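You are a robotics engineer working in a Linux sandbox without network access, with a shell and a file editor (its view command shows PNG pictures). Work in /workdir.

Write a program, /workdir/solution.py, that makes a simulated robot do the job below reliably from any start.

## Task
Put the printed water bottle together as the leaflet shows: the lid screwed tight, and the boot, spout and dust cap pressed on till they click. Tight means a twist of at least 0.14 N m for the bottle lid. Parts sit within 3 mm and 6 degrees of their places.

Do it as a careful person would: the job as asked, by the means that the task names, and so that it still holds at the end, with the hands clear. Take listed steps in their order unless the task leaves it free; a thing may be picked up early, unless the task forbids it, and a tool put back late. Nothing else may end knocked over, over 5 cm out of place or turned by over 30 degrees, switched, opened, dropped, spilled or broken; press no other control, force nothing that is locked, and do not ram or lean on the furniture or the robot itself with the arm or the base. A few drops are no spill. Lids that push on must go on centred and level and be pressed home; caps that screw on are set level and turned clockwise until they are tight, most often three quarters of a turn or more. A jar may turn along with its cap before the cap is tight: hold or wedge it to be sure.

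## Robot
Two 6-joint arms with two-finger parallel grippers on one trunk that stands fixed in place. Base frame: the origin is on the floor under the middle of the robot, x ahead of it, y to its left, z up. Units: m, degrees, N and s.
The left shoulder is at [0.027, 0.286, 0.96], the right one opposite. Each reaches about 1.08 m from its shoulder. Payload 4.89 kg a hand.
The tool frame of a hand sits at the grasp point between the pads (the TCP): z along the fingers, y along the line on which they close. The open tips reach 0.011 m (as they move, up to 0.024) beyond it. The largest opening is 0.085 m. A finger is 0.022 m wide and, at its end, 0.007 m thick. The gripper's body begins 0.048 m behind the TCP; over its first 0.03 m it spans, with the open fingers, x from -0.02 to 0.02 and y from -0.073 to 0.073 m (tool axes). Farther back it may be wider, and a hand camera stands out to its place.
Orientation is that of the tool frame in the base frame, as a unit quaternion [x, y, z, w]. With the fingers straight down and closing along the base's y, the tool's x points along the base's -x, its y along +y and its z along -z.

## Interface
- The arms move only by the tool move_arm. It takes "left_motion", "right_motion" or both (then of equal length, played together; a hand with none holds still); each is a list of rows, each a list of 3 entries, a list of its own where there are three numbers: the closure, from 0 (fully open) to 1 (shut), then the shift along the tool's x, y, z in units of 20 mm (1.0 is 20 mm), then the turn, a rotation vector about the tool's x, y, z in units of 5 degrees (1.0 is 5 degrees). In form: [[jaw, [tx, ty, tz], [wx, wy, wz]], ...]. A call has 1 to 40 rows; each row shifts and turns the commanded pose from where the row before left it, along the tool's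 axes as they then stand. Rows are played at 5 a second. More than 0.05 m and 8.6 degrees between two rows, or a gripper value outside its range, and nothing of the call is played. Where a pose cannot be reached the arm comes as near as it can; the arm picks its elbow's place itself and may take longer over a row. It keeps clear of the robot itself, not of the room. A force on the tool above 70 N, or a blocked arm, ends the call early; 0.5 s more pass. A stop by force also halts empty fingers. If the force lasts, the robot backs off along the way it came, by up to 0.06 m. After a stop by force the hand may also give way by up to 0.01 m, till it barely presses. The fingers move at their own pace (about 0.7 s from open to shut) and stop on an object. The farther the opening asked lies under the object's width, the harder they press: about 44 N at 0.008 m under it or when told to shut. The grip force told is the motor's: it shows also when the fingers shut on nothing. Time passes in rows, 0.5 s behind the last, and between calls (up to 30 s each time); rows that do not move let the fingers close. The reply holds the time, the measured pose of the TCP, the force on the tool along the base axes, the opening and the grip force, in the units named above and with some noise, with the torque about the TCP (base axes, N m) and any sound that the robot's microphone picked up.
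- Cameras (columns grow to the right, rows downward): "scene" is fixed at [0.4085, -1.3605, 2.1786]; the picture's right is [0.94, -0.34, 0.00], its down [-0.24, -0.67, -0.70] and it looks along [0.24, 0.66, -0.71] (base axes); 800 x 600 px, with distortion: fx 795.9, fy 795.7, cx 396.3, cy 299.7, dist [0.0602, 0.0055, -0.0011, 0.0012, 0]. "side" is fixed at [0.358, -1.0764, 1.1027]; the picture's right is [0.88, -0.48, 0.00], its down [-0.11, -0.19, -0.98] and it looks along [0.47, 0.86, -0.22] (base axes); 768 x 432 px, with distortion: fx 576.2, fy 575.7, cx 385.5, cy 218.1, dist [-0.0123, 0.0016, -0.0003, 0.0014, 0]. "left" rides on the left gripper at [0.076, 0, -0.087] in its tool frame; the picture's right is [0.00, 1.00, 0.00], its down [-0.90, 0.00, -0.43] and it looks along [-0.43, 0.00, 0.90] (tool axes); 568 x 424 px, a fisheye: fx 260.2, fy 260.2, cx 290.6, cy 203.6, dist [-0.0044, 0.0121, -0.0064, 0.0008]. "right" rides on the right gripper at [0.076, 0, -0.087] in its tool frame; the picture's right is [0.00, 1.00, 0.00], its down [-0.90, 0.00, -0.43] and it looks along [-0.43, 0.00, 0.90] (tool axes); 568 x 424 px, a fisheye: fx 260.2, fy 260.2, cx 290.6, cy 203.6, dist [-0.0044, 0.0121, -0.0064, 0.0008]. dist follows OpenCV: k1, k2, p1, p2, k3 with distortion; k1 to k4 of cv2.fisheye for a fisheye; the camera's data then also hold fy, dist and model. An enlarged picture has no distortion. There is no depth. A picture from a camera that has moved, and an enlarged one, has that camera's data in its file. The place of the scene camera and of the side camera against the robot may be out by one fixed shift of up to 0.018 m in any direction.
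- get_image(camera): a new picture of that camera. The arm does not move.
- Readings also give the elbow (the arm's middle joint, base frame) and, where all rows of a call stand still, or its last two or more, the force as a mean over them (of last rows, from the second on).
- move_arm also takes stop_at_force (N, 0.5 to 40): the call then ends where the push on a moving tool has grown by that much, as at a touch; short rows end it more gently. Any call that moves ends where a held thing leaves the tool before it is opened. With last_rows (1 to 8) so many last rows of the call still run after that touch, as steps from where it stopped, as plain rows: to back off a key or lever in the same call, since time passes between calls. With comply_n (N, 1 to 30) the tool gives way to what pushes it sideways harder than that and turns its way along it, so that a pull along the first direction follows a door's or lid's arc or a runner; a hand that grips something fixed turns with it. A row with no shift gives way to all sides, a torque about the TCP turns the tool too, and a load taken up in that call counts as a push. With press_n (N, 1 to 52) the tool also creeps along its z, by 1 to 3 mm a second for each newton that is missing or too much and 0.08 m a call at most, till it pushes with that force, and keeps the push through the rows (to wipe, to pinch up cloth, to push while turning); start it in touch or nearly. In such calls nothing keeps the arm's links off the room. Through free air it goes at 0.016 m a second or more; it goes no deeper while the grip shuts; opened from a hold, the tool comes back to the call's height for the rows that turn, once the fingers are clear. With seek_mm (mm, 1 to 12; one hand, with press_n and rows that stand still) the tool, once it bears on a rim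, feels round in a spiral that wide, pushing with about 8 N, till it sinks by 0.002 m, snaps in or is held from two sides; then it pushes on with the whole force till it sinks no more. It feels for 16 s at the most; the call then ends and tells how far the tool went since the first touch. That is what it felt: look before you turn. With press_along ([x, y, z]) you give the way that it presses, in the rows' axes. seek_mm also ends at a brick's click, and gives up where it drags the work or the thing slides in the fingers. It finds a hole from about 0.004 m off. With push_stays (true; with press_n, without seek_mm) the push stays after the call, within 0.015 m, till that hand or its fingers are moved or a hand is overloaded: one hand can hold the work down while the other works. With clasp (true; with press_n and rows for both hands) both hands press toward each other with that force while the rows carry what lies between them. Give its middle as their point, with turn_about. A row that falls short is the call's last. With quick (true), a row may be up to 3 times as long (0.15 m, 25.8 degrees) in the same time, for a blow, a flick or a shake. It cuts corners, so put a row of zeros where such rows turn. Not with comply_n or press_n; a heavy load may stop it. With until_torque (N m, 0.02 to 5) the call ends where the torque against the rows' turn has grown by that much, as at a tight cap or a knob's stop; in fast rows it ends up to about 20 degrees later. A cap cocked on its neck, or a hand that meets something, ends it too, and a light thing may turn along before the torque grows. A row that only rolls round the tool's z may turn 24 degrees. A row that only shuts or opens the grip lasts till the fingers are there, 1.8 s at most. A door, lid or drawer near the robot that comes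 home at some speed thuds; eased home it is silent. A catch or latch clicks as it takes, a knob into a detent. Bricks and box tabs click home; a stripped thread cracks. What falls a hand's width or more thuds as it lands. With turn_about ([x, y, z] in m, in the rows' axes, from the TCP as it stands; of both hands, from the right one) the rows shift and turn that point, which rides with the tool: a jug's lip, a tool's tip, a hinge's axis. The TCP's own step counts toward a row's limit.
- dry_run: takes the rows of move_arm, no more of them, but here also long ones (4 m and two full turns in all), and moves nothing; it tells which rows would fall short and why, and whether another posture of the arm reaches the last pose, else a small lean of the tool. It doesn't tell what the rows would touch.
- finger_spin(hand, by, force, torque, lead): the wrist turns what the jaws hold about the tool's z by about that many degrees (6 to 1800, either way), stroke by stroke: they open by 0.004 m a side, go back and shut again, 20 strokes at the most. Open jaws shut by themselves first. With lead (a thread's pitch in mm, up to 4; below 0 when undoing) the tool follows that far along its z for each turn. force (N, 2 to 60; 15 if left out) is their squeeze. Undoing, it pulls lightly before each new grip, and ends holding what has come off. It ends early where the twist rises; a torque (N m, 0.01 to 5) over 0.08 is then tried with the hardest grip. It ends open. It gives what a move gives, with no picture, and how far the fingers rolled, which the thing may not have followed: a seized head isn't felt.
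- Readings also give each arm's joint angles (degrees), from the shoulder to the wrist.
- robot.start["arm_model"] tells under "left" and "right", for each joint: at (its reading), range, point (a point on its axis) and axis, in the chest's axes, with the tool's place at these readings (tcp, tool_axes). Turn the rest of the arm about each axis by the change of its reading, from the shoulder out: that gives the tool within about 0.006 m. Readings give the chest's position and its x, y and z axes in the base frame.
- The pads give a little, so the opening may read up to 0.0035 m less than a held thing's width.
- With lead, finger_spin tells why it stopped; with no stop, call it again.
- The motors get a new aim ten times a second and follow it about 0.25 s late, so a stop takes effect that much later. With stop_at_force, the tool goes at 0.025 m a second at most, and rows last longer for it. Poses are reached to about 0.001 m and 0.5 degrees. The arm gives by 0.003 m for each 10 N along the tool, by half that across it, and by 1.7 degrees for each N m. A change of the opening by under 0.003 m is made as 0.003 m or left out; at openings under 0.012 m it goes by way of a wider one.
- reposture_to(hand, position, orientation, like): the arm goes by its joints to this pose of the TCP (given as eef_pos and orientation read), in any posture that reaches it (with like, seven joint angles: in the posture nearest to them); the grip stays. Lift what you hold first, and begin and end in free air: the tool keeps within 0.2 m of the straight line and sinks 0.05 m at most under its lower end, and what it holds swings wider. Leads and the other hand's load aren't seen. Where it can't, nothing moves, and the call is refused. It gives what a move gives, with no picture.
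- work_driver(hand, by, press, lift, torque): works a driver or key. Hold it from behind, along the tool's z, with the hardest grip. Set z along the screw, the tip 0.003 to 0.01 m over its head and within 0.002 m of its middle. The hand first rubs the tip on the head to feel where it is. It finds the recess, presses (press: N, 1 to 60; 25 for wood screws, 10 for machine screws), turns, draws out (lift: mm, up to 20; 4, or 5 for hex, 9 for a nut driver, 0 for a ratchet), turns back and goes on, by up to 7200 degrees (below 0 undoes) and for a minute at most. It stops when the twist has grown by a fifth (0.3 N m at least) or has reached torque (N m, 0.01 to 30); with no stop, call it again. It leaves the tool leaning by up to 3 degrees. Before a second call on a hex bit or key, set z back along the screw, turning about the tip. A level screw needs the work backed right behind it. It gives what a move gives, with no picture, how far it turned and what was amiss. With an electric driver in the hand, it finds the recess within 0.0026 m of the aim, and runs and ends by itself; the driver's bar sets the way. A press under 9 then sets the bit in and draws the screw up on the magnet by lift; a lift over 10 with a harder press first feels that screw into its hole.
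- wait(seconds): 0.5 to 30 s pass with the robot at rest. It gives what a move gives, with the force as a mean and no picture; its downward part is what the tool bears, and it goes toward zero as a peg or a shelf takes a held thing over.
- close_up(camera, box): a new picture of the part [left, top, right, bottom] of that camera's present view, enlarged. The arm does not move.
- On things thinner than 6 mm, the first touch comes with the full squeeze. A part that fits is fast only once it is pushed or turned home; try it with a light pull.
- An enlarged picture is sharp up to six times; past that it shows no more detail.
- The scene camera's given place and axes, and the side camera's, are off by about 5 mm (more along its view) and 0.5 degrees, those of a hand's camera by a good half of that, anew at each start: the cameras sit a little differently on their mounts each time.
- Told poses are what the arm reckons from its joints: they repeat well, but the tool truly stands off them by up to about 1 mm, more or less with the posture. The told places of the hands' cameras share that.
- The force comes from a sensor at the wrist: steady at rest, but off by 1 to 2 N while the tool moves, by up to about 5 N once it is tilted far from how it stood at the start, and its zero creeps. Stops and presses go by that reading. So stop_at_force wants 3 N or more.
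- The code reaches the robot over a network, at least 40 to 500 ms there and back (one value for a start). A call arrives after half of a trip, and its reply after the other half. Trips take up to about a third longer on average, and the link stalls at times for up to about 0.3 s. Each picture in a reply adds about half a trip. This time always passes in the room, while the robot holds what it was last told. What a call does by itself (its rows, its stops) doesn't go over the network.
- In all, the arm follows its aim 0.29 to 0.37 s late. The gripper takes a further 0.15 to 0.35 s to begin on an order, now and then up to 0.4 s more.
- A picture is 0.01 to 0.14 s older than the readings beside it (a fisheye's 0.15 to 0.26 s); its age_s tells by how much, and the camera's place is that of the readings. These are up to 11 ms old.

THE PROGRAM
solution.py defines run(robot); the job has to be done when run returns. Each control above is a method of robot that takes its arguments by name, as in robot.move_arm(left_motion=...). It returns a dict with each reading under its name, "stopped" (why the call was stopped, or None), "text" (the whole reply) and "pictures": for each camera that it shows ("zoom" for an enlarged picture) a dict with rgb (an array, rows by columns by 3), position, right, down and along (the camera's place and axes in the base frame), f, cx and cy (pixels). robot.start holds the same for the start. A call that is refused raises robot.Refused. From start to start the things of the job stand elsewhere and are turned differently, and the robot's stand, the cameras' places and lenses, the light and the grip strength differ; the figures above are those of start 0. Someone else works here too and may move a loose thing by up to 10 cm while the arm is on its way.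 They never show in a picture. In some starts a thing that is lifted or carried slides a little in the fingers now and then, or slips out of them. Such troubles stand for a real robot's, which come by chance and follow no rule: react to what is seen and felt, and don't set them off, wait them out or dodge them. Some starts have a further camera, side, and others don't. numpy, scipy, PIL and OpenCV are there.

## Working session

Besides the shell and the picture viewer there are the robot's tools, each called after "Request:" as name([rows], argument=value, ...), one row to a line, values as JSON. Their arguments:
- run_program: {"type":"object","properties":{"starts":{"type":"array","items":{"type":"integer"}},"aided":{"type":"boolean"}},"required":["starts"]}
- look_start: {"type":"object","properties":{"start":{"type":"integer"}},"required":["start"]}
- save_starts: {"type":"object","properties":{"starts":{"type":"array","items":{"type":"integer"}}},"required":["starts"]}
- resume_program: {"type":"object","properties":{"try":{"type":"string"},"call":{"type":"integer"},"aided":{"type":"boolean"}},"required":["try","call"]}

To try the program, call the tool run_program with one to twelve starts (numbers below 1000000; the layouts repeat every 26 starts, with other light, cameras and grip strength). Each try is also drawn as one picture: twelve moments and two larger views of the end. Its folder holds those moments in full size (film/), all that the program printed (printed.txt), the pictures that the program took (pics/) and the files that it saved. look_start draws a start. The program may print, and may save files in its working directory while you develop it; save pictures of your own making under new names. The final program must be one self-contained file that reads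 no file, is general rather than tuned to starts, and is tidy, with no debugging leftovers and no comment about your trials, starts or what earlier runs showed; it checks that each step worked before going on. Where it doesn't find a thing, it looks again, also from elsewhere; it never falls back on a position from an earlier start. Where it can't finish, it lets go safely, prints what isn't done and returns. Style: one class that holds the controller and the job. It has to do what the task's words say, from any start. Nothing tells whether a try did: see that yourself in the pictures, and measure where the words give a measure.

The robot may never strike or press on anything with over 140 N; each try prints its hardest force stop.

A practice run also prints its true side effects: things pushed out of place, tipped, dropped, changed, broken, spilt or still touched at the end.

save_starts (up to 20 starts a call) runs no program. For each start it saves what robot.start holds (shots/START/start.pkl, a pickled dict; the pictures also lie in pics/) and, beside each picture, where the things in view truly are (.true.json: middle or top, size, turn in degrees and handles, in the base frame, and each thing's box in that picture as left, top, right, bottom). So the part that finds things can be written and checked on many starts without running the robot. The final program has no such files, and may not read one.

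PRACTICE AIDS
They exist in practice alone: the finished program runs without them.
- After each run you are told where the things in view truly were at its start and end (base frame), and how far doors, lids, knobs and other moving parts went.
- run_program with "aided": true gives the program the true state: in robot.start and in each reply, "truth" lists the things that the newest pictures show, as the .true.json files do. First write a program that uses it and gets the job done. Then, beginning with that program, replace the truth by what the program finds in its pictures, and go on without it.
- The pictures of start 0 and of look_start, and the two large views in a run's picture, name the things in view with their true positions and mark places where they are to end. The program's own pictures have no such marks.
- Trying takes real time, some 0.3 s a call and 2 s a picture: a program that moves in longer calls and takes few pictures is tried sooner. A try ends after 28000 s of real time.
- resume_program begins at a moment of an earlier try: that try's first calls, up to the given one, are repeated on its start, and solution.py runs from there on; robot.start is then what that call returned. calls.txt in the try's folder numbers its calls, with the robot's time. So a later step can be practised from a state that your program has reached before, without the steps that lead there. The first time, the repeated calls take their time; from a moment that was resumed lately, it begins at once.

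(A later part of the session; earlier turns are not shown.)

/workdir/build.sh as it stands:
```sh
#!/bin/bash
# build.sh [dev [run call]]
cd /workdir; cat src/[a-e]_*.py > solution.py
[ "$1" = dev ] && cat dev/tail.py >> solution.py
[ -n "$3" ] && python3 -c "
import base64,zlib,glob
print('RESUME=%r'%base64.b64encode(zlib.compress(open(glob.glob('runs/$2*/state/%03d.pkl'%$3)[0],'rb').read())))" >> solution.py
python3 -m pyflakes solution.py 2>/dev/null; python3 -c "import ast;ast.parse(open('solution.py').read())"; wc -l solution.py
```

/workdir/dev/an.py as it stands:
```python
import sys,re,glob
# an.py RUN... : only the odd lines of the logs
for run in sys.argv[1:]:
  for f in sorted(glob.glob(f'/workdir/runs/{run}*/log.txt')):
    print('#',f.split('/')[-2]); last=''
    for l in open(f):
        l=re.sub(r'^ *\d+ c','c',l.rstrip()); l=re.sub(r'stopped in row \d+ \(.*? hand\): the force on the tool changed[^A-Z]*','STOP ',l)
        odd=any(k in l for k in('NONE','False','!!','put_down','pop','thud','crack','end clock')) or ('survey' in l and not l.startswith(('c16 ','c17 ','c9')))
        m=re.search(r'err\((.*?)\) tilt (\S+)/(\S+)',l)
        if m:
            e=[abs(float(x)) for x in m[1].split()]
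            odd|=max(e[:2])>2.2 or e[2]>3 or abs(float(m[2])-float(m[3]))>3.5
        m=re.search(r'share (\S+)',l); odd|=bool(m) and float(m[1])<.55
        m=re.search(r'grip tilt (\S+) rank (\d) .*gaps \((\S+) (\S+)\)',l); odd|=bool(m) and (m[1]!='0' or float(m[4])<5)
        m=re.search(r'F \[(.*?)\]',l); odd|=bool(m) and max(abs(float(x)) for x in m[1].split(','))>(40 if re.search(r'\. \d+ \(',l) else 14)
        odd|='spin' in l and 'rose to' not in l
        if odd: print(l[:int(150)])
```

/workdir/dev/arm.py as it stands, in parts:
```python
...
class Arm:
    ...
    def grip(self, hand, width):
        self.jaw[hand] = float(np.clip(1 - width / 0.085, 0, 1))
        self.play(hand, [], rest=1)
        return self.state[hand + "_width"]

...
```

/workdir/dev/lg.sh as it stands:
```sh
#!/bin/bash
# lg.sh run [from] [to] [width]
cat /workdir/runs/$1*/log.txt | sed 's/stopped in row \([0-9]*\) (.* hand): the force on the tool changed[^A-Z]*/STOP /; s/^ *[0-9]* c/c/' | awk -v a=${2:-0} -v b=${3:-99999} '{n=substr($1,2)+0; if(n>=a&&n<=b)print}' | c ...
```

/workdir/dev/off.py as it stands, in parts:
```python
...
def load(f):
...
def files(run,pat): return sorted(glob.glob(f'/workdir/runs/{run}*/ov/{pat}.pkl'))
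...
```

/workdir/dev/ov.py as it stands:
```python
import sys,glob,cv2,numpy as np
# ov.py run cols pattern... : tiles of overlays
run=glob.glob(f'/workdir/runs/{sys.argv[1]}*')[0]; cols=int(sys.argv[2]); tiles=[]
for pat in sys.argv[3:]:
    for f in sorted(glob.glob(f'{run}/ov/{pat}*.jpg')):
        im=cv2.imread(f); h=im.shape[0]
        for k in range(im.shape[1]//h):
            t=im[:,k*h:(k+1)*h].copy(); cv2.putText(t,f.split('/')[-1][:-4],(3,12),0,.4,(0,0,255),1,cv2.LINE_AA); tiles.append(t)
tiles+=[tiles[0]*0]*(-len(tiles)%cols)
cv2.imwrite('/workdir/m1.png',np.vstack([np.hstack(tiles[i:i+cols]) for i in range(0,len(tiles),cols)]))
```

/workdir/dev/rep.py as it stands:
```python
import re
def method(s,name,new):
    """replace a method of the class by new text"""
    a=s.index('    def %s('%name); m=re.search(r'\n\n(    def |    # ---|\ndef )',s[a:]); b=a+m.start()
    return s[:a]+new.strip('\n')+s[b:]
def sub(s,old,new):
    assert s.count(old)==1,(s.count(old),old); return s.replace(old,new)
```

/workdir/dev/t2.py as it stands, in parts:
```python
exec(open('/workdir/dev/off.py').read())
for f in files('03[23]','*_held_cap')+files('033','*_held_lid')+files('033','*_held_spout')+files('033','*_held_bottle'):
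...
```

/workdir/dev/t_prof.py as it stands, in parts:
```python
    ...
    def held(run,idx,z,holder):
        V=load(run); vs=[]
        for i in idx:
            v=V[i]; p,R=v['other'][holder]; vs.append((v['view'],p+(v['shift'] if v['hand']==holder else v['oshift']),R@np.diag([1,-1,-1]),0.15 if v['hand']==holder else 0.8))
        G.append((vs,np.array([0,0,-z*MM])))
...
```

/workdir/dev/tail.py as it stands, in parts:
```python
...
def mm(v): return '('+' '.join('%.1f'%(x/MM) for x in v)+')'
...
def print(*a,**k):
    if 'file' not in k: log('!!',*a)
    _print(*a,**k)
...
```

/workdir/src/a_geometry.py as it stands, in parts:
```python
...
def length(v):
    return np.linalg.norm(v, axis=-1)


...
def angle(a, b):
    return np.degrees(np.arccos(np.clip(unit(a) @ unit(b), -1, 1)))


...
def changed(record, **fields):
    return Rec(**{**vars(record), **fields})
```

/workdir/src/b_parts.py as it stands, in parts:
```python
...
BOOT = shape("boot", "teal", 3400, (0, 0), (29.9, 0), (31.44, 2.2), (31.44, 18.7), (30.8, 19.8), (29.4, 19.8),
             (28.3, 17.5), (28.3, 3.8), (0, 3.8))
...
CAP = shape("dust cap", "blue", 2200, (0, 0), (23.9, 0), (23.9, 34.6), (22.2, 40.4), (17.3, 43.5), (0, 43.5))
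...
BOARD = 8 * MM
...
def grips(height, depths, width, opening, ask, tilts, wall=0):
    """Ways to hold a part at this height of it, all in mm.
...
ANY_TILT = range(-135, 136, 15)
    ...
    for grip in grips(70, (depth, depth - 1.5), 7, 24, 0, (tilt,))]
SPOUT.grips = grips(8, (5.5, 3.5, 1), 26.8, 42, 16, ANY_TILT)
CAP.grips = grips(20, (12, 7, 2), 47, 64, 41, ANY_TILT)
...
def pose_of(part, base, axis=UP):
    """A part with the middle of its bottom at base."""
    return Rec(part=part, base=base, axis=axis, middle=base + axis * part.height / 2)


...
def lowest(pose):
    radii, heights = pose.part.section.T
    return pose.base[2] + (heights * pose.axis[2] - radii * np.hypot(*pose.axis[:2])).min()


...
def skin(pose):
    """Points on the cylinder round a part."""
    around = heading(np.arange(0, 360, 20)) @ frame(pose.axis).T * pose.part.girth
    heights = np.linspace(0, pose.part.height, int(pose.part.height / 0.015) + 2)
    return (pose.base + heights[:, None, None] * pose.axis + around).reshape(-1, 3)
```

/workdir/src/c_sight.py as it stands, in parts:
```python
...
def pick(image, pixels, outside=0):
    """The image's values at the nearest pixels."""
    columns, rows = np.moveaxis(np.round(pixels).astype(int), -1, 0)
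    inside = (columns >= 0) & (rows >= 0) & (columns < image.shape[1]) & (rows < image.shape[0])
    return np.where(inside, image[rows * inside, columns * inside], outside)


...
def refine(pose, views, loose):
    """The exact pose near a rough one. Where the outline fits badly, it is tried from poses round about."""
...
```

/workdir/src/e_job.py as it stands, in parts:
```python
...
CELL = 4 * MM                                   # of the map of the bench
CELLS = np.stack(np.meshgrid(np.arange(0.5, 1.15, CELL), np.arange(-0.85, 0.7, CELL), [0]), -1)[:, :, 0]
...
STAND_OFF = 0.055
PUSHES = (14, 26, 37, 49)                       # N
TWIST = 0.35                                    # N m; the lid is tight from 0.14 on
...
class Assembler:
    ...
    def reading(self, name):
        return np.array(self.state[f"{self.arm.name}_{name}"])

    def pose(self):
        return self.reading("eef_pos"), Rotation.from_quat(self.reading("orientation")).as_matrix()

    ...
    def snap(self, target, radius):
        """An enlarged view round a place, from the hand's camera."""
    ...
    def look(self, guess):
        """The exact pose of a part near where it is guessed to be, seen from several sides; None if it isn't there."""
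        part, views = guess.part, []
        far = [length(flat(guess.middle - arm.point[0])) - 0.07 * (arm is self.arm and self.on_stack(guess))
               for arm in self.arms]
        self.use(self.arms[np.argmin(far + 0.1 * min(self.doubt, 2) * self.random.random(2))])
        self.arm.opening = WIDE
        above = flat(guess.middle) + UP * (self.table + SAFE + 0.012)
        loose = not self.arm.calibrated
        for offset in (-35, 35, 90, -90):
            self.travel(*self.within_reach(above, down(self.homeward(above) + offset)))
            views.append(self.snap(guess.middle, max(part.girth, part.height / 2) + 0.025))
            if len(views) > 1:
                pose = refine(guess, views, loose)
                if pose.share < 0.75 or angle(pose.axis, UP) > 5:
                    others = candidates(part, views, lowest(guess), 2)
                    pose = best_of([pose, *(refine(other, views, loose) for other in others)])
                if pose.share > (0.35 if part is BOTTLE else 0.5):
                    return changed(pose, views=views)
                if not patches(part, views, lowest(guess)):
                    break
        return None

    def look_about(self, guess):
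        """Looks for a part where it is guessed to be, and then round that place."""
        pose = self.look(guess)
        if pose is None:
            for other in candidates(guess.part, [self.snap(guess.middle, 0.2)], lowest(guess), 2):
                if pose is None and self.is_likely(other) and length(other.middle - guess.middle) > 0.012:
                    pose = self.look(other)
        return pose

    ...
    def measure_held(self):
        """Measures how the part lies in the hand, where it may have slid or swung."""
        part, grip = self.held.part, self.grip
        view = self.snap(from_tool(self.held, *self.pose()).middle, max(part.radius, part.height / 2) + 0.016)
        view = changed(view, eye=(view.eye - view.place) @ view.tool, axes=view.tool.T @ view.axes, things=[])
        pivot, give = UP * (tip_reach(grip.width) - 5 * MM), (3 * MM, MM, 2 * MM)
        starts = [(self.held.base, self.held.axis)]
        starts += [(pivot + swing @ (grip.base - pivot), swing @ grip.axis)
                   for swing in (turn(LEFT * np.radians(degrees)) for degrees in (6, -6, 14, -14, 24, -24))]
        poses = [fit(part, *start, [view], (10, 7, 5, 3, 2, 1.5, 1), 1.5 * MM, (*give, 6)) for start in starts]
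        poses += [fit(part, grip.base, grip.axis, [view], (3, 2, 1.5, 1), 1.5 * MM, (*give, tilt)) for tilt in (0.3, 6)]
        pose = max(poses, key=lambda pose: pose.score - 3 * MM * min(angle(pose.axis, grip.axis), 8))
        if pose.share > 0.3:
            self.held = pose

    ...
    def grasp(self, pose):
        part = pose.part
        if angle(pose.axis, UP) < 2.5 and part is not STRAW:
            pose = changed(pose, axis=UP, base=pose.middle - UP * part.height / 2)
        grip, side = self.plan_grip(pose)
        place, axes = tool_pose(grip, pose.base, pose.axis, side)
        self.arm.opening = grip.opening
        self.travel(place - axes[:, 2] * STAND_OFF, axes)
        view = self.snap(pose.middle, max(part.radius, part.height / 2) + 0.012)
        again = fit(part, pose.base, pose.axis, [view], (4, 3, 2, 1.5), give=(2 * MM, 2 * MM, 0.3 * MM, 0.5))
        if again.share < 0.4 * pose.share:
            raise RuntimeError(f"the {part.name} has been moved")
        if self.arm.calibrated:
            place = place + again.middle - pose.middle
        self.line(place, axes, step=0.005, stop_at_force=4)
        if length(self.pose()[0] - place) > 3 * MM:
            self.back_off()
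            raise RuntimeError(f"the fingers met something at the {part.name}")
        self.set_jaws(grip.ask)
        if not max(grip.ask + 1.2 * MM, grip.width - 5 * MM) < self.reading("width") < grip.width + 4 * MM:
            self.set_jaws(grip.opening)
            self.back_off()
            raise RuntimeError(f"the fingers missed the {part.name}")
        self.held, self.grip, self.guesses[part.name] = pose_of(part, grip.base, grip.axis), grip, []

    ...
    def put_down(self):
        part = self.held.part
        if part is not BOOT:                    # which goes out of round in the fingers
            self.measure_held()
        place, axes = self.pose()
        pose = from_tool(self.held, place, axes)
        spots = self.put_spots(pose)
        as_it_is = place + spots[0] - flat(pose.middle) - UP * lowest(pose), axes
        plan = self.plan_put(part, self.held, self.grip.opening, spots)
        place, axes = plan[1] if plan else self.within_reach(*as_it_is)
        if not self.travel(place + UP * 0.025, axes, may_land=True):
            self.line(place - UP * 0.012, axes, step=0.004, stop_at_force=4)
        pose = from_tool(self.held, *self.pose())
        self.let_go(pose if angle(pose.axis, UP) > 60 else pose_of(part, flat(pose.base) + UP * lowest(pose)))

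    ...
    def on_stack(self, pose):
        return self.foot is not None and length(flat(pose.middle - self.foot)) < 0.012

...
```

View /workdir/m1.png

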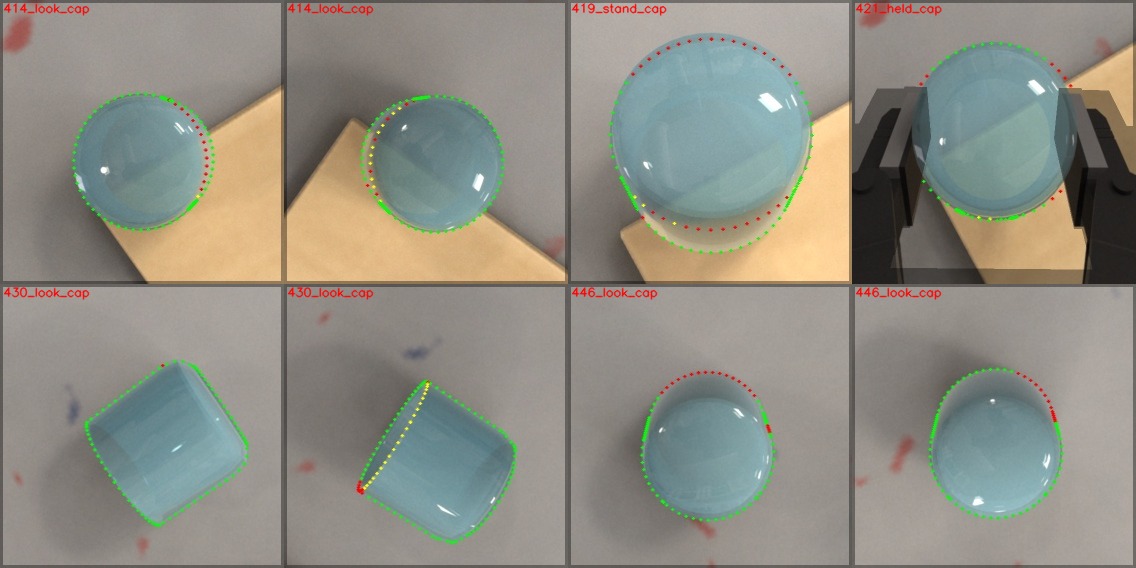

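```bash
cd /workdir; python3 - <<'E'
exec(open('dev/rep.py').read())
s=open('src/b_parts.py').read()
s=sub(s,"SPOUT.grips = grips(8, (5.5, 3.5, 1), 26.8, 42, 16, ANY_TILT)","SPOUT.grips = grips(8, (5.5, 3.5, 1), 26.8, 42, 14.5, ANY_TILT)")
open('src/b_parts.py','w').write(s)
s=open('src/e_job.py').read()
s=sub(s,"PUSHES = (14, 26, 37, 49)","PUSHES = (14, 26, 38, 50)")
s=sub(s,"if not max(grip.ask + 1.2 * MM, grip.width - 5 * MM) < self.reading","if not grip.ask + 1.2 * MM < self.reading")
s=sub(s,'''        part, grip = self.held.part, self.grip
        view = self.snap(''','''        part, grip = self.held.part, self.grip
        if part is BOOT or self.reading("width") < grip.width - 4 * MM:     # rubber that is squeezed out of shape
            return
        view = self.snap(''')
s=sub(s,'''        part = self.held.part
        if part is not BOOT:                    # which goes out of round in the fingers
            self.measure_held()
        place, axes = self.pose()
''','''        self.measure_held()
        part, (place, axes) = self.held.part, self.pose()
''')
s=sub(s,'''                    return changed(pose, views=views)
''','''                    return changed(self.right_way_up(pose, views) if part is CAP else pose, views=views)
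''')
s=sub(s,'''    def look_about(self''','''    def right_way_up(self, cap, views):
        """From above, the cap looks much the same either way up, but only one way does it rest on something."""
        def merit(pose):
            height = lowest(pose) - self.table
            board = BOARD * pick(self.boards, (skin(pose) - CELLS[0, 0])[:, :2] / CELL).any()
            astray = 0 if self.on_stack(pose) else max(0, -height - 2 * MM, height - board - 2 * MM)
            return pose.score + 10 * MM * pose.axis[2] - 12 * astray

        twin = pose_of(CAP, cap.base + cap.axis * (CAP.height - 7 * MM), -cap.axis)
        return max(cap, refine(twin, views, False), key=merit)

    def look_about(self''')
open('src/e_job.py','w').write(s)
E
cat > dev/t3.py <<'E'
exec(open('/workdir/dev/off.py').read())
for f in files('03[34]','*_look_cap'):
    try: p,V=load(f)
    except Exception as e: print(f,repr(e)[:40]); continue
    if p.true is None or length(p.middle-p.true)>.03: continue
    o=[]
    cap=refine(p,V,False)
    for k in range(2):
        cap=refine(pose_of(CAP, cap.base + cap.axis * (CAP.height - 7 * MM), -cap.axis),V,False); q=cap
        o.append('%s %.0f sh %.2f sc %.0f low %.0f'%(mm(q.middle-p.true),angle(q.axis,UP),q.share,q.score/MM,(lowest(q)-.74)/MM))
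    print(f[14:-13],p.tilt,' | '.join(o))
E
python3 dev/t3.py; ./build.sh dev
```

```text
033_start0/ov/364 11 (-1.7 0.4 -6.0) 167 sh 0.79 sc 147 low -5 | (-0.3 -0.3 0.6) 12 sh 0.83 sc 181 low 0
033_start0/ov/380 0 (0.2 -0.5 -6.6) 180 sh 0.67 sc 92 low -7 | (0.3 -0.4 1.8) 0 sh 0.65 sc 101 low 1
033_start0/ov/411 0 (0.1 -0.3 -5.1) 179 sh 0.76 sc 127 low 128 | (0.3 -0.4 0.5) 0 sh 0.89 sc 208 low 134
033_start11/ov/327 16 (-0.2 2.5 -6.9) 164 sh 0.74 sc 127 low -6 | (-0.0 0.3 0.5) 16 sh 0.79 sc 163 low -0
033_start11/ov/356 0 (-0.1 -0.1 -5.9) 179 sh 0.69 sc 102 low 127 | (0.1 -0.2 -0.3) 1 sh 0.86 sc 194 low 133
033_start26/ov/347 11 (-2.6 0.9 -7.7) 167 sh 0.87 sc 186 low -7 | (-1.2 0.2 -1.3) 12 sh 0.90 sc 218 low -2
033_start26/ov/363 0 (-0.6 -0.5 -8.7) 179 sh 0.68 sc 101 low -10 | (-0.5 -0.5 -0.2) 1 sh 0.68 sc 114 low -1
033_start26/ov/393 0 (-0.4 0.0 -6.7) 179 sh 0.73 sc 118 low 126 | (-0.2 -0.0 -1.1) 1 sh 0.87 sc 200 low 132
034_start1/ov/548 0 (0.4 0.1 -8.1) 179 sh 0.81 sc 156 low -1 | (0.5 0.1 -0.0) 1 sh 0.80 sc 170 low 7
034_start1/ov/577 0 (-0.9 0.5 -6.4) 179 sh 0.72 sc 114 low 127 | (-0.7 0.4 -0.6) 0 sh 0.86 sc 197 low 132
034_start4/ov/314 0 (-0.7 1.7 -7.4) 180 sh 0.79 sc 153 low -0 | (-0.6 1.7 0.7) 0 sh 0.78 sc 159 low 8
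034_start4/ov/340 0 (-1.0 0.6 -6.0) 179 sh 0.69 sc 100 low 127 | (-0.8 0.6 -0.4) 0 sh 0.87 sc 200 low 133
034_start8/ov/414 17 (0.3 -0.3 -0.7) 17 sh 0.89 sc 206 low -0 | (2.9 -0.3 -9.2) 163 sh 0.90 sc 212 low -7
034_start8/ov/430 90 (0.7 -1.2 -0.8) 92 sh 0.56 sc 54 low -0 | (0.5 0.3 -1.4) 90 sh 0.82 sc 191 low -0
034_start8/ov/446 0 (0.7 -0.3 -7.5) 179 sh 0.63 sc 78 low -8 | (0.8 -0.1 0.5) 1 sh 0.63 sc 90 low -1
034_start8/ov/473 0 (0.7 -0.2 -5.9) 180 sh 0.71 sc 111 low 127 | (0.7 -0.2 -0.3) 0 sh 0.90 sc 213 low 133
1411 solution.py
```

Request:
run_program(starts=[9,28,31,6,33,12], aided=true)

```text
start 9: the program ran to its end; ended at 1120 s after 515 calls; force stops 0; side effects: none; picture: runs/036_start9/film.png
truly, at the start (base frame, m): bottle boot middle [0.878, -0.035, 0.75], turned 16.0 degrees; carry loop middle [0.876, 0.158, 0.76], turned -92.0 degrees; sealing ring middle [0.884, 0.348, 0.758], turned -92.0 degrees; drinking straw middle [0.878, -0.326, 0.815], turned -90.0 degrees; printed bottle middle [0.841, 0.259, 0.776], turned -152.0 degrees; bottle lid middle [0.906, -0.223, 0.76], turned -172.0 degrees; drinking spout middle [0.88, -0.515, 0.752], turned 42.0 degrees; dust cap middle [0.823, -0.288, 0.767], turned 179.0 degrees; lid parts board middle [0.878, -0.35, 0.764], turned -90.0 degrees; small yellow t-shirt middle [0.747, 0.558, 0.775], its own corners (two of the hem, then the upper outer ends) [[0.669, 0.551, 0.745], [0.741, 0.561, 0.745], [0.798, 0.457, 0.745], [0.693, 0.633, 0.745]], the middle of its top edge [0.832, 0.533, 0.749], 21% lying open; bottle parts board middle [0.88, 0.246, 0.748], turned -92.0 degrees
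truly, at the end (base frame, m): bottle boot middle [0.743, 0.002, 0.75], turned 23.0 degrees; carry loop middle [0.754, -0.004, 0.848], turned -28.0 degrees; sealing ring middle [0.742, 0.001, 0.855], turned 27.0 degrees; drinking straw middle [0.743, 0.002, 0.834], turned -43.0 degrees; printed bottle middle [0.743, 0.002, 0.806], turned -28.0 degrees; bottle lid middle [0.743, 0.002, 0.871], turned 122.0 degrees; drinking spout middle [0.743, 0.002, 0.893], turned -119.0 degrees; dust cap middle [0.743, 0.002, 0.895], turned -142.0 degrees; small yellow t-shirt middle [0.747, 0.558, 0.775], its own corners (two of the hem, then the upper outer ends) [[0.669, 0.551, 0.745], [0.741, 0.561, 0.745], [0.798, 0.457, 0.745], [0.693, 0.633, 0.745]], the middle of its top edge [0.832, 0.533, 0.749], 21% lying open
the sealing ring slipped out of the fingers; trying again
the fingers missed the sealing ring; trying again
the dust cap slipped out of the fingers; trying again
the dust cap has been moved; trying again
the dust cap slipped out of the fingers; trying again
The bottle is put together.

start 28: the program ran to its end; ended at 756 s after 354 calls; force stops 0; side effects: none; picture: runs/036_start28/film.png
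truly, at the start (base frame, m): bottle boot middle [0.881, 0.012, 0.75], turned -23.0 degrees; carry loop middle [0.854, 0.223, 0.76], turned -82.0 degrees; sealing ring middle [0.828, 0.411, 0.758], turned -82.0 degrees; drinking straw middle [0.878, -0.276, 0.815], turned -90.0 degrees; printed bottle middle [0.84, 0.324, 0.81], turned -82.0 degrees; bottle lid middle [0.906, -0.161, 0.759], turned -36.0 degrees; drinking spout middle [0.856, -0.42, 0.763], turned 13.0 degrees; dust cap middle [0.919, -0.428, 0.767], turned 19.0 degrees; small yellow t-shirt middle [0.747, 0.608, 0.775], its own corners (two of the hem, then the upper outer ends) [[0.669, 0.601, 0.745], [0.741, 0.611, 0.745], [0.798, 0.507, 0.745], [0.693, 0.683, 0.745]], the middle of its top edge [0.832, 0.583, 0.749], 21% lying open; bottle parts board middle [0.842, 0.31, 0.748], turned -82.0 degrees; lid parts board middle [0.878, -0.3, 0.764], turned -90.0 degrees; shirt tote middle [0.852, 0.595, 0.77], turned -90.0 degrees
truly, at the end (base frame, m): bottle boot middle [0.745, 0.001, 0.75], turned -38.0 degrees; carry loop middle [0.757, -0.005, 0.848], turned -26.0 degrees; sealing ring middle [0.745, 0.001, 0.854], turned -158.0 degrees; drinking straw middle [0.745, 0.0, 0.833], turned -15.0 degrees; printed bottle middle [0.745, 0.001, 0.806], turned -134.0 degrees; bottle lid middle [0.745, 0.001, 0.87], turned -52.0 degrees; drinking spout middle [0.745, 0.001, 0.893], turned 91.0 degrees; dust cap middle [0.745, 0.001, 0.895], turned 130.0 degrees; small yellow t-shirt middle [0.747, 0.608, 0.775], its own corners (two of the hem, then the upper outer ends) [[0.669, 0.601, 0.745], [0.741, 0.611, 0.745], [0.798, 0.507, 0.745], [0.693, 0.683, 0.745]], the middle of its top edge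 [0.832, 0.583, 0.749], 21% lying open
The bottle is put together.

start 31: the program ran to its end; ended at 695 s after 324 calls; force stops 0; side effects: none; picture: runs/036_start31/film.png
truly, at the start (base frame, m): bottle boot middle [0.889, -0.087, 0.75], turned 0.0 degrees; carry loop middle [0.857, 0.109, 0.76], turned -84.0 degrees; sealing ring middle [0.837, 0.298, 0.758], turned -84.0 degrees; drinking straw middle [0.879, -0.382, 0.815], turned -91.0 degrees; printed bottle middle [0.846, 0.21, 0.81], turned -84.0 degrees; bottle lid middle [0.856, -0.277, 0.76], turned -144.0 degrees; drinking spout middle [0.843, -0.361, 0.763], turned 165.0 degrees; dust cap middle [0.824, -0.52, 0.767], turned 157.0 degrees; small yellow t-shirt middle [0.747, 0.508, 0.775], its own corners (two of the hem, then the upper outer ends) [[0.669, 0.501, 0.745], [0.741, 0.511, 0.745], [0.798, 0.407, 0.745], [0.693, 0.583, 0.745]], the middle of its top edge [0.832, 0.483, 0.749], 21% lying open; bottle parts board middle [0.848, 0.196, 0.748], turned -84.0 degrees; shirt tote middle [0.852, 0.495, 0.77], turned -90.0 degrees; small green t-shirt middle [0.956, 0.502, 0.776], its own corners (two of the hem, then the upper outer ends) [[0.938, 0.494, 0.765], [0.959, 0.488, 0.745], [0.975, 0.562, 0.745], [0.98, 0.398, 0.752]], the middle of its top edge [1.018, 0.498, 0.745], 20% lying open
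truly, at the end (base frame, m): bottle boot middle [0.751, -0.005, 0.75], turned 29.0 degrees; carry loop middle [0.763, -0.009, 0.848], turned -20.0 degrees; sealing ring middle [0.751, -0.005, 0.854], turned -136.0 degrees; drinking straw middle [0.751, -0.005, 0.833], turned -167.0 degrees; printed bottle middle [0.751, -0.005, 0.806], turned -134.0 degrees; bottle lid middle [0.751, -0.005, 0.87], turned -52.0 degrees; drinking spout middle [0.751, -0.005, 0.893], turned -134.0 degrees; dust cap middle [0.751, -0.005, 0.895], turned -144.0 degrees; small yellow t-shirt middle [0.747, 0.508, 0.775], its own corners (two of the hem, then the upper outer ends) [[0.669, 0.501, 0.745], [0.741, 0.511, 0.745], [0.798, 0.407, 0.745], [0.693, 0.583, 0.745]], the middle of its top edge [0.832, 0.483, 0.749], 21% lying open
The bottle is put together.

start 6: the program ran to its end; ended at 1121 s after 409 calls; force stops 0; side effects: none; picture: runs/036_start6/film.png
truly, at the start (base frame, m): bottle boot middle [0.894, -0.177, 0.75], turned 1.0 degrees; carry loop middle [0.866, 0.008, 0.76], turned -87.0 degrees; sealing ring middle [0.858, 0.197, 0.758], turned -87.0 degrees; drinking straw middle [0.875, -0.481, 0.815], turned -91.0 degrees; printed bottle middle [0.899, 0.1, 0.777], turned 3.0 degrees; bottle lid middle [0.88, -0.361, 0.76], turned -133.0 degrees; drinking spout middle [0.927, -0.553, 0.759], turned 100.0 degrees; dust cap middle [0.843, -0.632, 0.768], turned -54.0 degrees; bottle parts board middle [0.862, 0.096, 0.748], turned -87.0 degrees; small yellow t-shirt middle [0.746, 0.408, 0.775], its own corners (two of the hem, then the upper outer ends) [[0.669, 0.401, 0.745], [0.741, 0.411, 0.745], [0.797, 0.307, 0.745],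 [0.692, 0.483, 0.745]], the middle of its top edge [0.831, 0.384, 0.749], 21% lying open; shirt tote middle [0.852, 0.395, 0.77], turned -90.0 degrees; lid parts board middle [0.874, -0.505, 0.764], turned -91.0 degrees
truly, at the end (base frame, m): bottle boot middle [0.722, 0.001, 0.75], turned 7.0 degrees; carry loop middle [0.734, -0.004, 0.848], turned -24.0 degrees; sealing ring middle [0.722, 0.001, 0.855], turned -151.0 degrees; drinking straw middle [0.723, 0.0, 0.834], turned -14.0 degrees; printed bottle middle [0.722, 0.001, 0.806], turned -31.0 degrees; bottle lid middle [0.722, 0.001, 0.871], turned 89.0 degrees; drinking spout middle [0.722, 0.001, 0.893], turned -154.0 degrees; dust cap middle [0.722, 0.001, 0.895], turned -102.0 degrees; small yellow t-shirt middle [0.746, 0.408, 0.775], its own corners (two of the hem, then the upper outer ends) [[0.669, 0.401, 0.745], [0.741, 0.411, 0.745], [0.797, 0.307, 0.745], [0.692, 0.483, 0.745]], the middle of its top edge [0.831, 0.384, 0.749], 21% lying open
the bottle has been moved; trying again
the spout slipped out of the fingers; trying again
The bottle is put together.

start 33: the program ran to its end; ended at 1087 s after 462 calls; force stops 0; side effects: none; picture: runs/036_start33/film.png
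truly, at the start (base frame, m): bottle boot middle [0.873, -0.143, 0.75], turned -11.0 degrees; carry loop middle [0.887, 0.069, 0.76], turned -86.0 degrees; sealing ring middle [0.873, 0.258, 0.758], turned -86.0 degrees; drinking straw middle [0.876, -0.447, 0.815], turned -94.0 degrees; printed bottle middle [0.879, 0.171, 0.81], turned -86.0 degrees; bottle lid middle [0.831, -0.346, 0.759], turned 65.0 degrees; drinking spout middle [0.899, -0.399, 0.763], turned -59.0 degrees; dust cap middle [0.833, -0.509, 0.769], turned 50.0 degrees; bottle parts board middle [0.88, 0.157, 0.748], turned -86.0 degrees; small yellow t-shirt middle [0.747, 0.458, 0.775], its own corners (two of the hem, then the upper outer ends) [[0.669, 0.451, 0.745], [0.741, 0.461, 0.745], [0.797, 0.357, 0.745], [0.693, 0.533, 0.745]], the middle of its top edge [0.832, 0.433, 0.749], 21% lying open
truly, at the end (base frame, m): bottle boot middle [0.742, 0.0, 0.75], turned 3.0 degrees; carry loop middle [0.752, -0.008, 0.848], turned -33.0 degrees; sealing ring middle [0.742, -0.001, 0.855], turned -144.0 degrees; drinking straw middle [0.742, -0.001, 0.834], turned -18.0 degrees; printed bottle middle [0.742, 0.0, 0.806], turned -136.0 degrees; bottle lid middle [0.742, 0.0, 0.871], turned 104.0 degrees; drinking spout middle [0.742, 0.0, 0.893], turned -118.0 degrees; dust cap middle [0.742, 0.0, 0.895], turned 77.0 degrees; small yellow t-shirt middle [0.747, 0.458, 0.775], its own corners (two of the hem, then the upper outer ends) [[0.669, 0.451, 0.745], [0.741, 0.461, 0.745], [0.797, 0.357, 0.745], [0.693, 0.533, 0.745]], the middle of its top edge [0.832, 0.433, 0.749], 21% lying open
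The bottle is put together.

start 12: the program ran to its end; ended at 865 s after 400 calls; force stops 0; side effects: none; picture: runs/036_start12/film.png
truly, at the start (base frame, m): bottle boot middle [0.908, -0.046, 0.75], turned 8.0 degrees; carry loop middle [0.881, 0.18, 0.76], turned -91.0 degrees; sealing ring middle [0.885, 0.37, 0.758], turned -91.0 degrees; drinking straw middle [0.878, -0.311, 0.815], turned -91.0 degrees; printed bottle middle [0.911, 0.266, 0.776], turned 3.0 degrees; bottle lid middle [0.907, -0.221, 0.761], turned 30.0 degrees; drinking spout middle [0.93, -0.348, 0.76], turned -9.0 degrees; dust cap middle [0.867, -0.404, 0.769], turned -165.0 degrees; bottle parts board middle [0.882, 0.268, 0.748], turned -91.0 degrees; lid parts board middle [0.878, -0.335, 0.764], turned -91.0 degrees; small yellow t-shirt middle [0.747, 0.558, 0.775], its own corners (two of the hem, then the upper outer ends) [[0.669, 0.551, 0.745], [0.741, 0.561, 0.745], [0.798, 0.457, 0.745], [0.693, 0.633, 0.745]], the middle of its top edge [0.832, 0.533, 0.749], 21% lying open; shirt tote middle [0.852, 0.545, 0.77], turned -90.0 degrees
truly, at the end (base frame, m): bottle boot middle [0.75, -0.002, 0.75], turned 42.0 degrees; carry loop middle [0.762, -0.01, 0.848], turned -31.0 degrees; sealing ring middle [0.751, -0.002, 0.855], turned -168.0 degrees; drinking straw middle [0.75, -0.001, 0.834], turned -28.0 degrees; printed bottle middle [0.751, -0.002, 0.806], turned -48.0 degrees; bottle lid middle [0.751, -0.002, 0.871], turned 16.0 degrees; drinking spout middle [0.751, -0.002, 0.893], turned 98.0 degrees; dust cap middle [0.751, -0.002, 0.895], turned 165.0 degrees; small yellow t-shirt middle [0.747, 0.558, 0.775], its own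 corners (two of the hem, then the upper outer ends) [[0.669, 0.551, 0.745], [0.741, 0.561, 0.745], [0.798, 0.457, 0.745], [0.693, 0.633, 0.745]], the middle of its top edge [0.832, 0.533, 0.749], 21% lying open
The bottle is put together.
```

```bash
cd /workdir; python3 dev/an.py 036 | grep -v "look straw.*vs seat\|put together\|put_down" | cut -c1-135
```

```text
# 036_start12
c36 held share 0.96 off grip (910.0 -75.4 707.1) 179.7 deg w 3.5 err(-901.0 167.0 -723.1) tilt 179.4/0
c98 grip tilt -90 rank 1 tool 15 q6 0 gaps (11.9 18.7)
c105 held share 0.47 off grip (0.6 -0.1 -0.1) 0.1 deg w 56.1 err(-1.6 -0.7 -0.2) tilt 89.8/90
c114 grip tilt 45 rank 0 tool 45 q6 21 gaps (7.4 50.7)
c121 held share 0.39 off grip (-10.1 0.3 -9.2) 6.3 deg w 54.8 err(0.1 -0.4 6.6) tilt 96.5/90
c203 look carry loop left OK 2 (749.6 -1.8 847.7) share 0.80 err(0.4 -1.0 -0.3) tilt 5.9/0 vs seat (-1.4 0.2 -0.1)
c326 grip tilt -30 rank 2 tool 15 q6 27 gaps (3.2 12.4)
c332 held share 0.92 off grip (920.5 -347.9 714.6) 172.8 deg w 17.2 err(-941.4 -70.7 -809.4) tilt 162.9/23
c360    . 38 (750.6 -1.5 901.1) F [-5.7, -3.5, 37.5] w 26.0  snap, pop
c361    . 50 (751.0 -1.2 901.0) F [-5.1, -3.6, 49.9] w 26.0
c372 look dust cap right OK 2 (868.4 -403.7 769.1) share 0.77 err(1.4 0.3 0.1) tilt 3.9/0
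c400 end clock 865.0
# 036_start28
c34 stand-off share 0.95 err(0.1 2.3 0.5) tilt 0.1/0 w 3.5
c35 held share 0.95 off grip (880.1 44.6 708.4) 179.9 deg w 3.5 err(-831.4 283.8 -730.8) tilt 179.6/0
c185 grip tilt -15 rank 0 tool 5 q6 -39 gaps (10.1 31.4)
c309 grip tilt -15 rank 0 tool 3 q6 26 gaps (17.8 53.3)
c354 end clock 755.7
# 036_start31
c35 stand-off share 0.96 err(-3.6 -3.8 3.0) tilt 0.1/0 w 3.7
c36 held share 0.96 off grip (886.4 -59.5 710.8) 179.9 deg w 3.7 err(-836.8 -286.9 -733.3) tilt 179.4/0
c241 look straw right OK 2 (880.1 -376.0 814.4) share 0.72 err(1.1 6.0 -0.6) tilt 5.6/0
c246 stand-off share 0.91 err(1.4 6.6 -1.7) tilt 6.2/0 w 7.1
c254 held share 0.93 off grip (11.8 0.0 1.0) 5.7 deg w 7.1 err(1.4 -0.4 -3.1) tilt 5.5/6
c324 end clock 694.5
# 036_start33
c21 look boot right OK 2 (872.0 -143.3 753.1) share 0.98 err(-1.0 -0.3 3.1) tilt 0.1/0
c35 stand-off share 0.96 err(-2.3 -3.4 2.8) tilt 0.1/0 w 3.2
c36 held share 0.96 off grip (870.7 -116.1 710.7) 179.9 deg w 3.2 err(-809.1 -346.4 -726.2) tilt 179.6/0
c462 end clock 1086.4
# 036_start6
c21 look boot right OK 2 (894.9 -177.5 746.6) share 0.99 err(0.9 -0.5 -3.4) tilt 0.2/0
c30 look boot right OK 2 (894.9 -177.4 746.5) share 0.99 err(0.9 -0.4 -3.5) tilt 0.2/0
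c35 stand-off share 0.94 err(1.9 -3.4 -3.6) tilt 0.2/0 w 3.2
c36 held share 0.94 off grip (894.9 -145.1 704.3) 179.8 deg w 3.2 err(-818.9 -381.5 -731.6) tilt 179.8/0
c45 look boot right OK 2 (727.9 -1.1 746.8) share 0.99 err(0.9 -0.1 -3.2) tilt 0.2/0 vs seat (-4.1 5.0 -3.8)
c98 grip tilt 45 rank 1 tool 38 q6 23 gaps (11.1 13.6)
c101 stand-off share 0.03 err(-99.8 -21.9 9.3) tilt 80.7/90 w 78.3
c101 !! the bottle has been moved; trying again
c109 look bottle left OK 2 (1017.0 112.4 767.8) share 0.51 err(19.0 -11.6 -0.2) tilt 91.5/90
c109 grip tilt -120 rank 1 tool 29 q6 -19 gaps (17.7 43.5)
c114 stand-off share 0.61 err(19.9 -11.0 0.1) tilt 91.1/90 w 56.1
c116 held share 0.26 off grip (-0.0 -0.3 0.7) 0.7 deg w 56.1 err(19.9 -11.3 0.4) tilt 90.7/90
c125 grip tilt -45 rank 0 tool 46 q6 -46 gaps (12.6 28.6)
c252 held share 0.53 off grip (0.5 -0.0 0.2) 0.2 deg w 55.2 err(1.0 0.1 -0.1) tilt 0.1/1
c321 grip tilt -15 rank 1 tool 6 q6 -16 gaps (3.3 13.9)
c327 !! the spout slipped out of the fingers; trying again
c335 grip tilt -15 rank 1 tool 8 q6 -0 gaps (5.4 22.8)
c341 held share 0.94 off grip (918.7 -555.2 718.1) 173.0 deg w 16.4 err(-1133.8 -323.1 -580.4) tilt 150.9/23
c370    . 50 (723.6 1.5 901.9) F [-6.3, -3.0, 49.6] w 26.5
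c409 end clock 1121.2
# 036_start9
c35 stand-off share 0.96 err(-2.6 0.5 1.0) tilt 0.0/0 w 3.1
c36 held share 0.96 off grip (875.4 -6.2 708.9) 180.0 deg w 3.1 err(-842.2 -232.2 -729.1) tilt 179.8/0
c98 grip tilt 45 rank 2 tool 47 q6 34 gaps (16.7 8.6)
c105 held share 0.45 off grip (-0.4 -0.7 2.3) 1.1 deg w 56.0 err(0.6 0.9 -0.4) tilt 89.6/90
c170 look carry loop left OK 2 (746.8 -0.3 847.8) share 0.82 err(-0.5 0.3 -0.2) tilt 6.8/0 vs seat (-1.2 0.7 -0.2)
c181    .  (825.2 57.2 925.4) F [-0.2, -0.2, -0.8] w 0.0 stopped in row 10 (left hand): the held thing left the tool; the commanded  th
c181 !! the sealing ring slipped out of the fingers; trying again
c196 stand-off share 0.97 err(1.8 0.4 4.8) tilt 10.0/0 w 19.9
c196 !! the fingers missed the sealing ring; trying again
c235 grip tilt -15 rank 0 tool 1 q6 -46 gaps (4.5 37.0)
c331 grip tilt -60 rank 0 tool 51 q6 54 gaps (2.2 118.3)
c337 held share 0.92 off grip (874.5 -500.6 733.8) 76.1 deg w 17.1 err(-426.5 1169.0 219.2) tilt 80.4/110
c346 grip tilt -90 rank 0 tool 21 q6 -10 gaps (6.0 23.8)
c352 held share 0.94 off grip (742.5 -378.4 738.2) 158.7 deg w 17.1 err(-954.3 -448.3 -407.8) tilt 48.2/110
c361 grip tilt 45 rank 0 tool 45 q6 18 gaps (2.8 68.0)
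c367 held share 0.91 off grip (740.5 -246.0 729.2) 133.1 deg w 16.8 err(-38.7 -241.1 -1027.3) tilt 46.5/90
c416    .  (826.0 -112.8 910.5) F [0.4, 0.5, 0.0] w 41.7 stopped in row 7 (right hand): the held thing left the tool; the commanded  th
c416 !! the dust cap slipped out of the fingers; trying again
c424 look dust cap right NONE 2 (810.0 -108.9 753.8) share 0.03 err(-227.0 24.1 -7.2) tilt 12.2/0
c430 look dust cap left NONE 2 (702.1 87.1 770.7) share 0.00 err(-334.9 220.1 9.7) tilt 147.5/0
c435 grip tilt -30 rank 0 tool 30 q6 -6 gaps (8.4 81.7)
c454 stand-off share 0.00 err(-68.7 -38.8 0.3) tilt 0.0/0 w 64.1
c454 !! the dust cap has been moved; trying again
c462 look dust cap right NONE 2 (759.3 -171.9 760.0) share 0.00 err(-67.7 -39.9 -1.0) tilt 3.7/0
c467 look dust cap right NONE 2 (746.7 -21.6 773.2) share 0.13 err(-80.3 110.4 12.2) tilt 61.0/0
c477 !! the dust cap slipped out of the fingers; trying again
c515 end clock 1119.6
```

```bash
cd /workdir; dev/lg.sh 036_start12 350 372 130 | grep -v "=="; dev/lg.sh 036_start6 321 341 130| grep -v "=="; dev/lg.sh 036_start6 364 385 130| grep -v "==\|STOP";  dev/lg.sh 036_start33 90 462 110 | grep -v "F \[.*STOP\|==\|stand-off\|grip tilt 0\|look.*OK.*/[0-9]* $" | cut -c1-110; python3 dev/ov.py 036_start31 4 241_look 246_stand 254_held;  cp m1.png tmp/a.png; python3 dev/ov.py 036_start6 4 109_look 114_stand 116_held; python3 -c "
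from PIL import Image
a=Image.open('/workdir/tmp/a.png');b=Image.open('/workdir/m1.png')
c=Image.new('RGB',(a.width,a.height+b.height));c.paste(a,(0,0));c.paste(b,(0,a.height));c.save('/workdir/m1.png')"
```

```text
c353 held share 0.92 off grip (-0.1 -0.1 0.3) 0.2 deg w 26.0 err(0.7 0.3 -0.9) tilt 0.4/1
c354 aim share 0.86 moved (-0.1 0.3 0.0) err(0.2 -0.0 -0.7) tilt 0.0/0
c356    .  (750.2 -2.0 904.5) F [0.2, 0.5, 0.6] w 26.0 STOP 
c357    .  (750.2 -1.8 904.4) F [0.6, -0.2, 1.7] w 26.0 STOP 
c357 lower True (0.3 0.3 137.8)
c358    . 14 (750.2 -1.7 904.2) F [0.5, 0.0, 13.2] w 26.0  
c359    . 26 (750.4 -1.5 904.1) F [-1.1, -0.9, 25.5] w 26.0  
c360    . 38 (750.6 -1.5 901.1) F [-5.7, -3.5, 37.5] w 26.0  snap, pop
c361    . 50 (751.0 -1.2 901.0) F [-5.1, -3.6, 49.9] w 26.0  
c362    . 2 (750.8 -1.8 901.2) F [0.6, 2.1, 3.3] w 26.0  
c363    .  (750.0 -2.1 899.5) F [0.0, 0.3, 0.0] w 42.5  snap
c368 look spout right OK 2 (751.1 -1.6 892.7) share 0.96 err(0.1 0.4 -0.3) tilt 0.1/0 vs seat (0.9 0.4 0.3)
c372 look dust cap right OK 2 (868.4 -403.7 769.1) share 0.77 err(1.4 0.3 0.1) tilt 3.9/0 
c372 grip tilt 0 rank 0 tool 4 q6 -44 gaps (9.1 20.2)
c321 look spout right OK 2 (927.6 -553.3 760.0) share 0.97 err(0.6 -0.3 1.0) tilt 20.6/21 
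c321 grip tilt -15 rank 1 tool 6 q6 -16 gaps (3.3 13.9)
c326 stand-off share 0.94 err(0.7 -0.3 1.1) tilt 20.7/21 w 16.0
c327    .  (927.6 -553.7 803.3) F [-0.7, 0.9, -1.1] w 14.5 stopped in row 4 (right hand): the held thing left the tool; the comman
c327 !! the spout slipped out of the fingers; trying again
c331 look lid right OK 2 (722.0 0.5 871.3) share 0.70 err(1.0 -0.5 0.3) tilt 0.7/0 vs seat (0.3 -0.4 0.0)
c335 look spout right OK 2 (926.5 -555.3 760.7) share 0.97 err(0.5 -0.3 1.7) tilt 22.0/22 
c335 grip tilt -15 rank 1 tool 8 q6 -0 gaps (5.4 22.8)
c340 stand-off share 0.94 err(-0.3 -1.3 1.7) tilt 22.0/23 w 16.4
c341 put_down
c341 held share 0.94 off grip (918.7 -555.2 718.1) 173.0 deg w 16.4 err(-1133.8 -323.1 -580.4) tilt 150.9/23
c366 lower True (-0.1 0.5 138.2)
c367    . 14 (722.4 0.9 906.4) F [-1.6, 0.5, 14.5] w 26.9  
c368    . 26 (723.1 0.9 905.2) F [-3.4, -1.3, 27.1] w 26.5  
c369    . 38 (723.2 1.3 901.9) F [-5.0, -2.7, 38.8] w 26.5  
c370    . 50 (723.6 1.5 901.9) F [-6.3, -3.0, 49.6] w 26.5  
c371    . 2 (723.0 1.0 902.3) F [1.4, 1.0, 5.0] w 26.5  
c372    .  (723.0 1.0 902.2) F [-0.7, 0.3, -0.1] w 42.4  snap
c377 look spout right OK 2 (722.3 0.6 893.6) share 0.96 err(0.3 -0.4 0.6) tilt 0.1/0 vs seat (0.3 -0.2 0.3)
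c381 look dust cap right OK 2 (843.4 -632.7 769.3) share 0.84 err(0.4 -0.7 1.3) tilt 18.6/19 
c381 grip tilt 0 rank 0 tool 19 q6 -79 gaps (14.4 99.1)
c93 survey bottle 0.85; loop 0.73; ring 0.86/0.21/0.18; lid 0.79; straw 0.65; spout 0.96/0.72; cap 0.69/0.30;
c111 held share 0.93 off grip (-0.7 -2.0 -0.5) 0.7 deg w 44.0 err(-0.6 0.9 -0.8) tilt 0.6/1
c112 aim share 0.98 moved (0.1 -0.1 -0.0) err(-1.1 0.0 -0.2) tilt 0.0/0
c118 lower True (0.4 0.1 4.8)
c119    . 14 (747.9 -0.9 868.3) F [-1.6, 0.5, 12.8] w 44.0  
c120    . 26 (747.9 -1.5 866.9) F [-2.1, 0.4, 24.7] w 44.0  
c121    . 38 (747.8 -1.1 866.0) F [-4.6, 1.4, 36.4] w 44.0  snap
c122    . 2 (746.9 -0.8 866.2) F [1.4, -0.4, 1.8] w 44.0  
c128 look bottle left OK 2 (747.1 -1.3 805.2) share 0.75 err(-0.9 0.7 -0.8) tilt 0.4/0 vs seat (-0.2 -0.4 -0.8
c145 held share 0.81 off grip (0.8 0.2 -0.2) 0.2 deg w 56.0 err(-0.2 -0.1 -0.8) tilt 0.3/0
c146 aim share 0.98 moved (0.4 0.0 0.0) err(-0.5 0.7 -0.6) tilt 0.0/0
c149 lower True (-0.4 -0.3 103.3)
c155 look carry loop left OK 2 (746.9 -1.9 848.2) share 0.75 err(-1.0 -0.1 0.2) tilt 0.2/0 vs seat (-0.6 -0.6 
c172 held share 0.95 off grip (0.3 -0.4 0.3) 0.6 deg w 6.1 err(-0.5 0.4 -0.6) tilt 0.7/0
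c173 aim share 0.98 moved (0.8 0.8 0.0) err(-0.3 0.9 -0.7) tilt 0.0/0
c176 lower True (0.3 -0.5 126.1)
c182 look sealing ring left OK 2 (747.5 -0.8 862.1) share 0.84 err(-1.5 0.2 -0.9) tilt 12.4/12 vs seat (-0.7 0
c197 look sealing ring left OK 2 (747.7 -0.8 862.7) share 0.84 err(-1.3 0.2 -0.3) tilt 12.5/12 vs seat (-0.5 0
c212 look sealing ring left OK 2 (747.6 -1.1 860.4) share 0.75 err(-0.4 -0.1 -0.6) tilt 11.2/12 vs seat (-0.4 
c227 look sealing ring left OK 2 (747.3 -1.1 861.4) share 0.74 err(-0.7 -0.1 0.4) tilt 11.9/12 vs seat (-0.7 -
c242 look sealing ring left OK 2 (747.6 -1.0 861.0) share 0.74 err(-0.4 0.0 0.0) tilt 11.5/12 vs seat (-0.1 -0
c257 look sealing ring left OK 2 (747.3 -1.2 861.0) share 0.74 err(-0.7 -0.2 -0.0) tilt 11.7/12 vs seat (-0.7 
c272 look sealing ring left OK 2 (747.3 -1.0 861.1) share 0.74 err(-0.7 -0.0 0.1) tilt 11.5/12 vs seat (-0.4 -
c287 look sealing ring left OK 2 (747.3 -1.0 861.1) share 0.72 err(-0.7 -0.0 0.1) tilt 11.5/12 vs seat (-0.4 -
c302 look sealing ring left OK 2 (747.2 -1.0 860.8) share 0.74 err(-0.8 -0.0 -0.2) tilt 11.2/12 vs seat (-0.5 
c317 look sealing ring left OK 2 (746.5 -0.8 854.5) share 0.65 err(-1.5 0.2 -0.5) tilt 0.3/0 vs seat (-0.6 0.2
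c335 held share 0.67 off grip (-0.9 0.1 0.1) 2.1 deg w 55.2 err(-0.2 1.1 -1.2) tilt 2.3/2
c336 aim share 0.91 moved (1.5 -0.4 0.0) err(0.0 0.7 -0.3) tilt 0.0/0
c339 lower True (-0.4 -0.4 124.6)
c345 look lid right OK 2 (747.3 -2.5 878.6) share 0.69 err(-0.7 0.5 -0.4) tilt 0.1/0 vs seat (-0.8 -1.2 7.9)
c350 hold left (-10.9 5.9 86.1) w 54.7 [ 0.8 -0.3  0.7]
c356    spin 900 (744.9 -0.7 887.9) w 68.0 the twist at the wrist rose to the torque asked for None | 42] / ch
c366 look lid left OK 2 (741.2 -0.4 870.3) share 0.69 err(-0.8 0.6 -0.7) tilt 0.3/0 vs seat (-6.2 2.1 -0.4)
c383 held share 0.59 off grip (1.2 0.5 0.1) 0.3 deg w 7.2 err(-0.2 0.7 -0.6) tilt 0.4/1
c384 aim share 0.91 moved (0.5 -0.6 0.0) err(-0.3 -0.0 -0.1) tilt 0.0/0
c391 lower True (0.6 0.9 25.6)
c397 look straw right OK 2 (741.8 -0.1 833.5) share 0.75 err(-0.2 -0.1 -0.5) tilt 0.3/0 vs seat (0.0 1.3 -0.1)
c414 held share 0.89 off grip (-1.0 -0.1 0.2) 0.1 deg w 27.2 err(0.4 0.5 -0.1) tilt 0.1/0
c415 aim share 0.94 moved (0.1 0.4 0.0) err(-0.3 0.4 -0.5) tilt 0.0/0
c421 lower True (0.6 0.6 143.4)
c422    . 14 (741.6 0.0 910.1) F [-1.9, -0.6, 14.8] w 27.2  
c423    . 26 (740.9 -0.2 903.3) F [-3.0, -1.6, 25.4] w 27.2  snap
c424    . 2 (741.2 -0.2 903.4) F [1.0, 0.2, 1.1] w 27.2  
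c430 look spout right OK 2 (741.5 -0.5 892.9) share 0.96 err(-0.5 0.5 -0.1) tilt 0.2/0 vs seat (-0.2 0.0 0.2)
c446 held share 0.82 off grip (-0.6 -0.1 -0.6) 2.5 deg w 46.7 err(-0.5 -0.1 0.1) tilt 2.5/0
c447 aim share 0.95 moved (-0.3 0.1 0.0) err(-0.8 0.6 -0.5) tilt 0.0/0
c450 lower True (0.2 -0.3 137.3)
c451    . 14 (742.3 -0.1 902.1) F [0.9, 0.8, 9.1] w 48.0  
c452    . 26 (742.6 0.6 895.7) F [-1.7, 0.0, 20.7] w 47.2  snap
c453    . 2 (742.5 0.1 895.8) F [1.6, 1.7, 3.3] w 47.2  
c461 look dust cap right OK 2 (741.4 -0.3 895.1) share 0.84 err(-0.6 -0.3 0.1) tilt 0.3/0 vs seat (0.2 -0.0 0.
c461 !! The bottle is put together.
c462 end clock 1086.4
```

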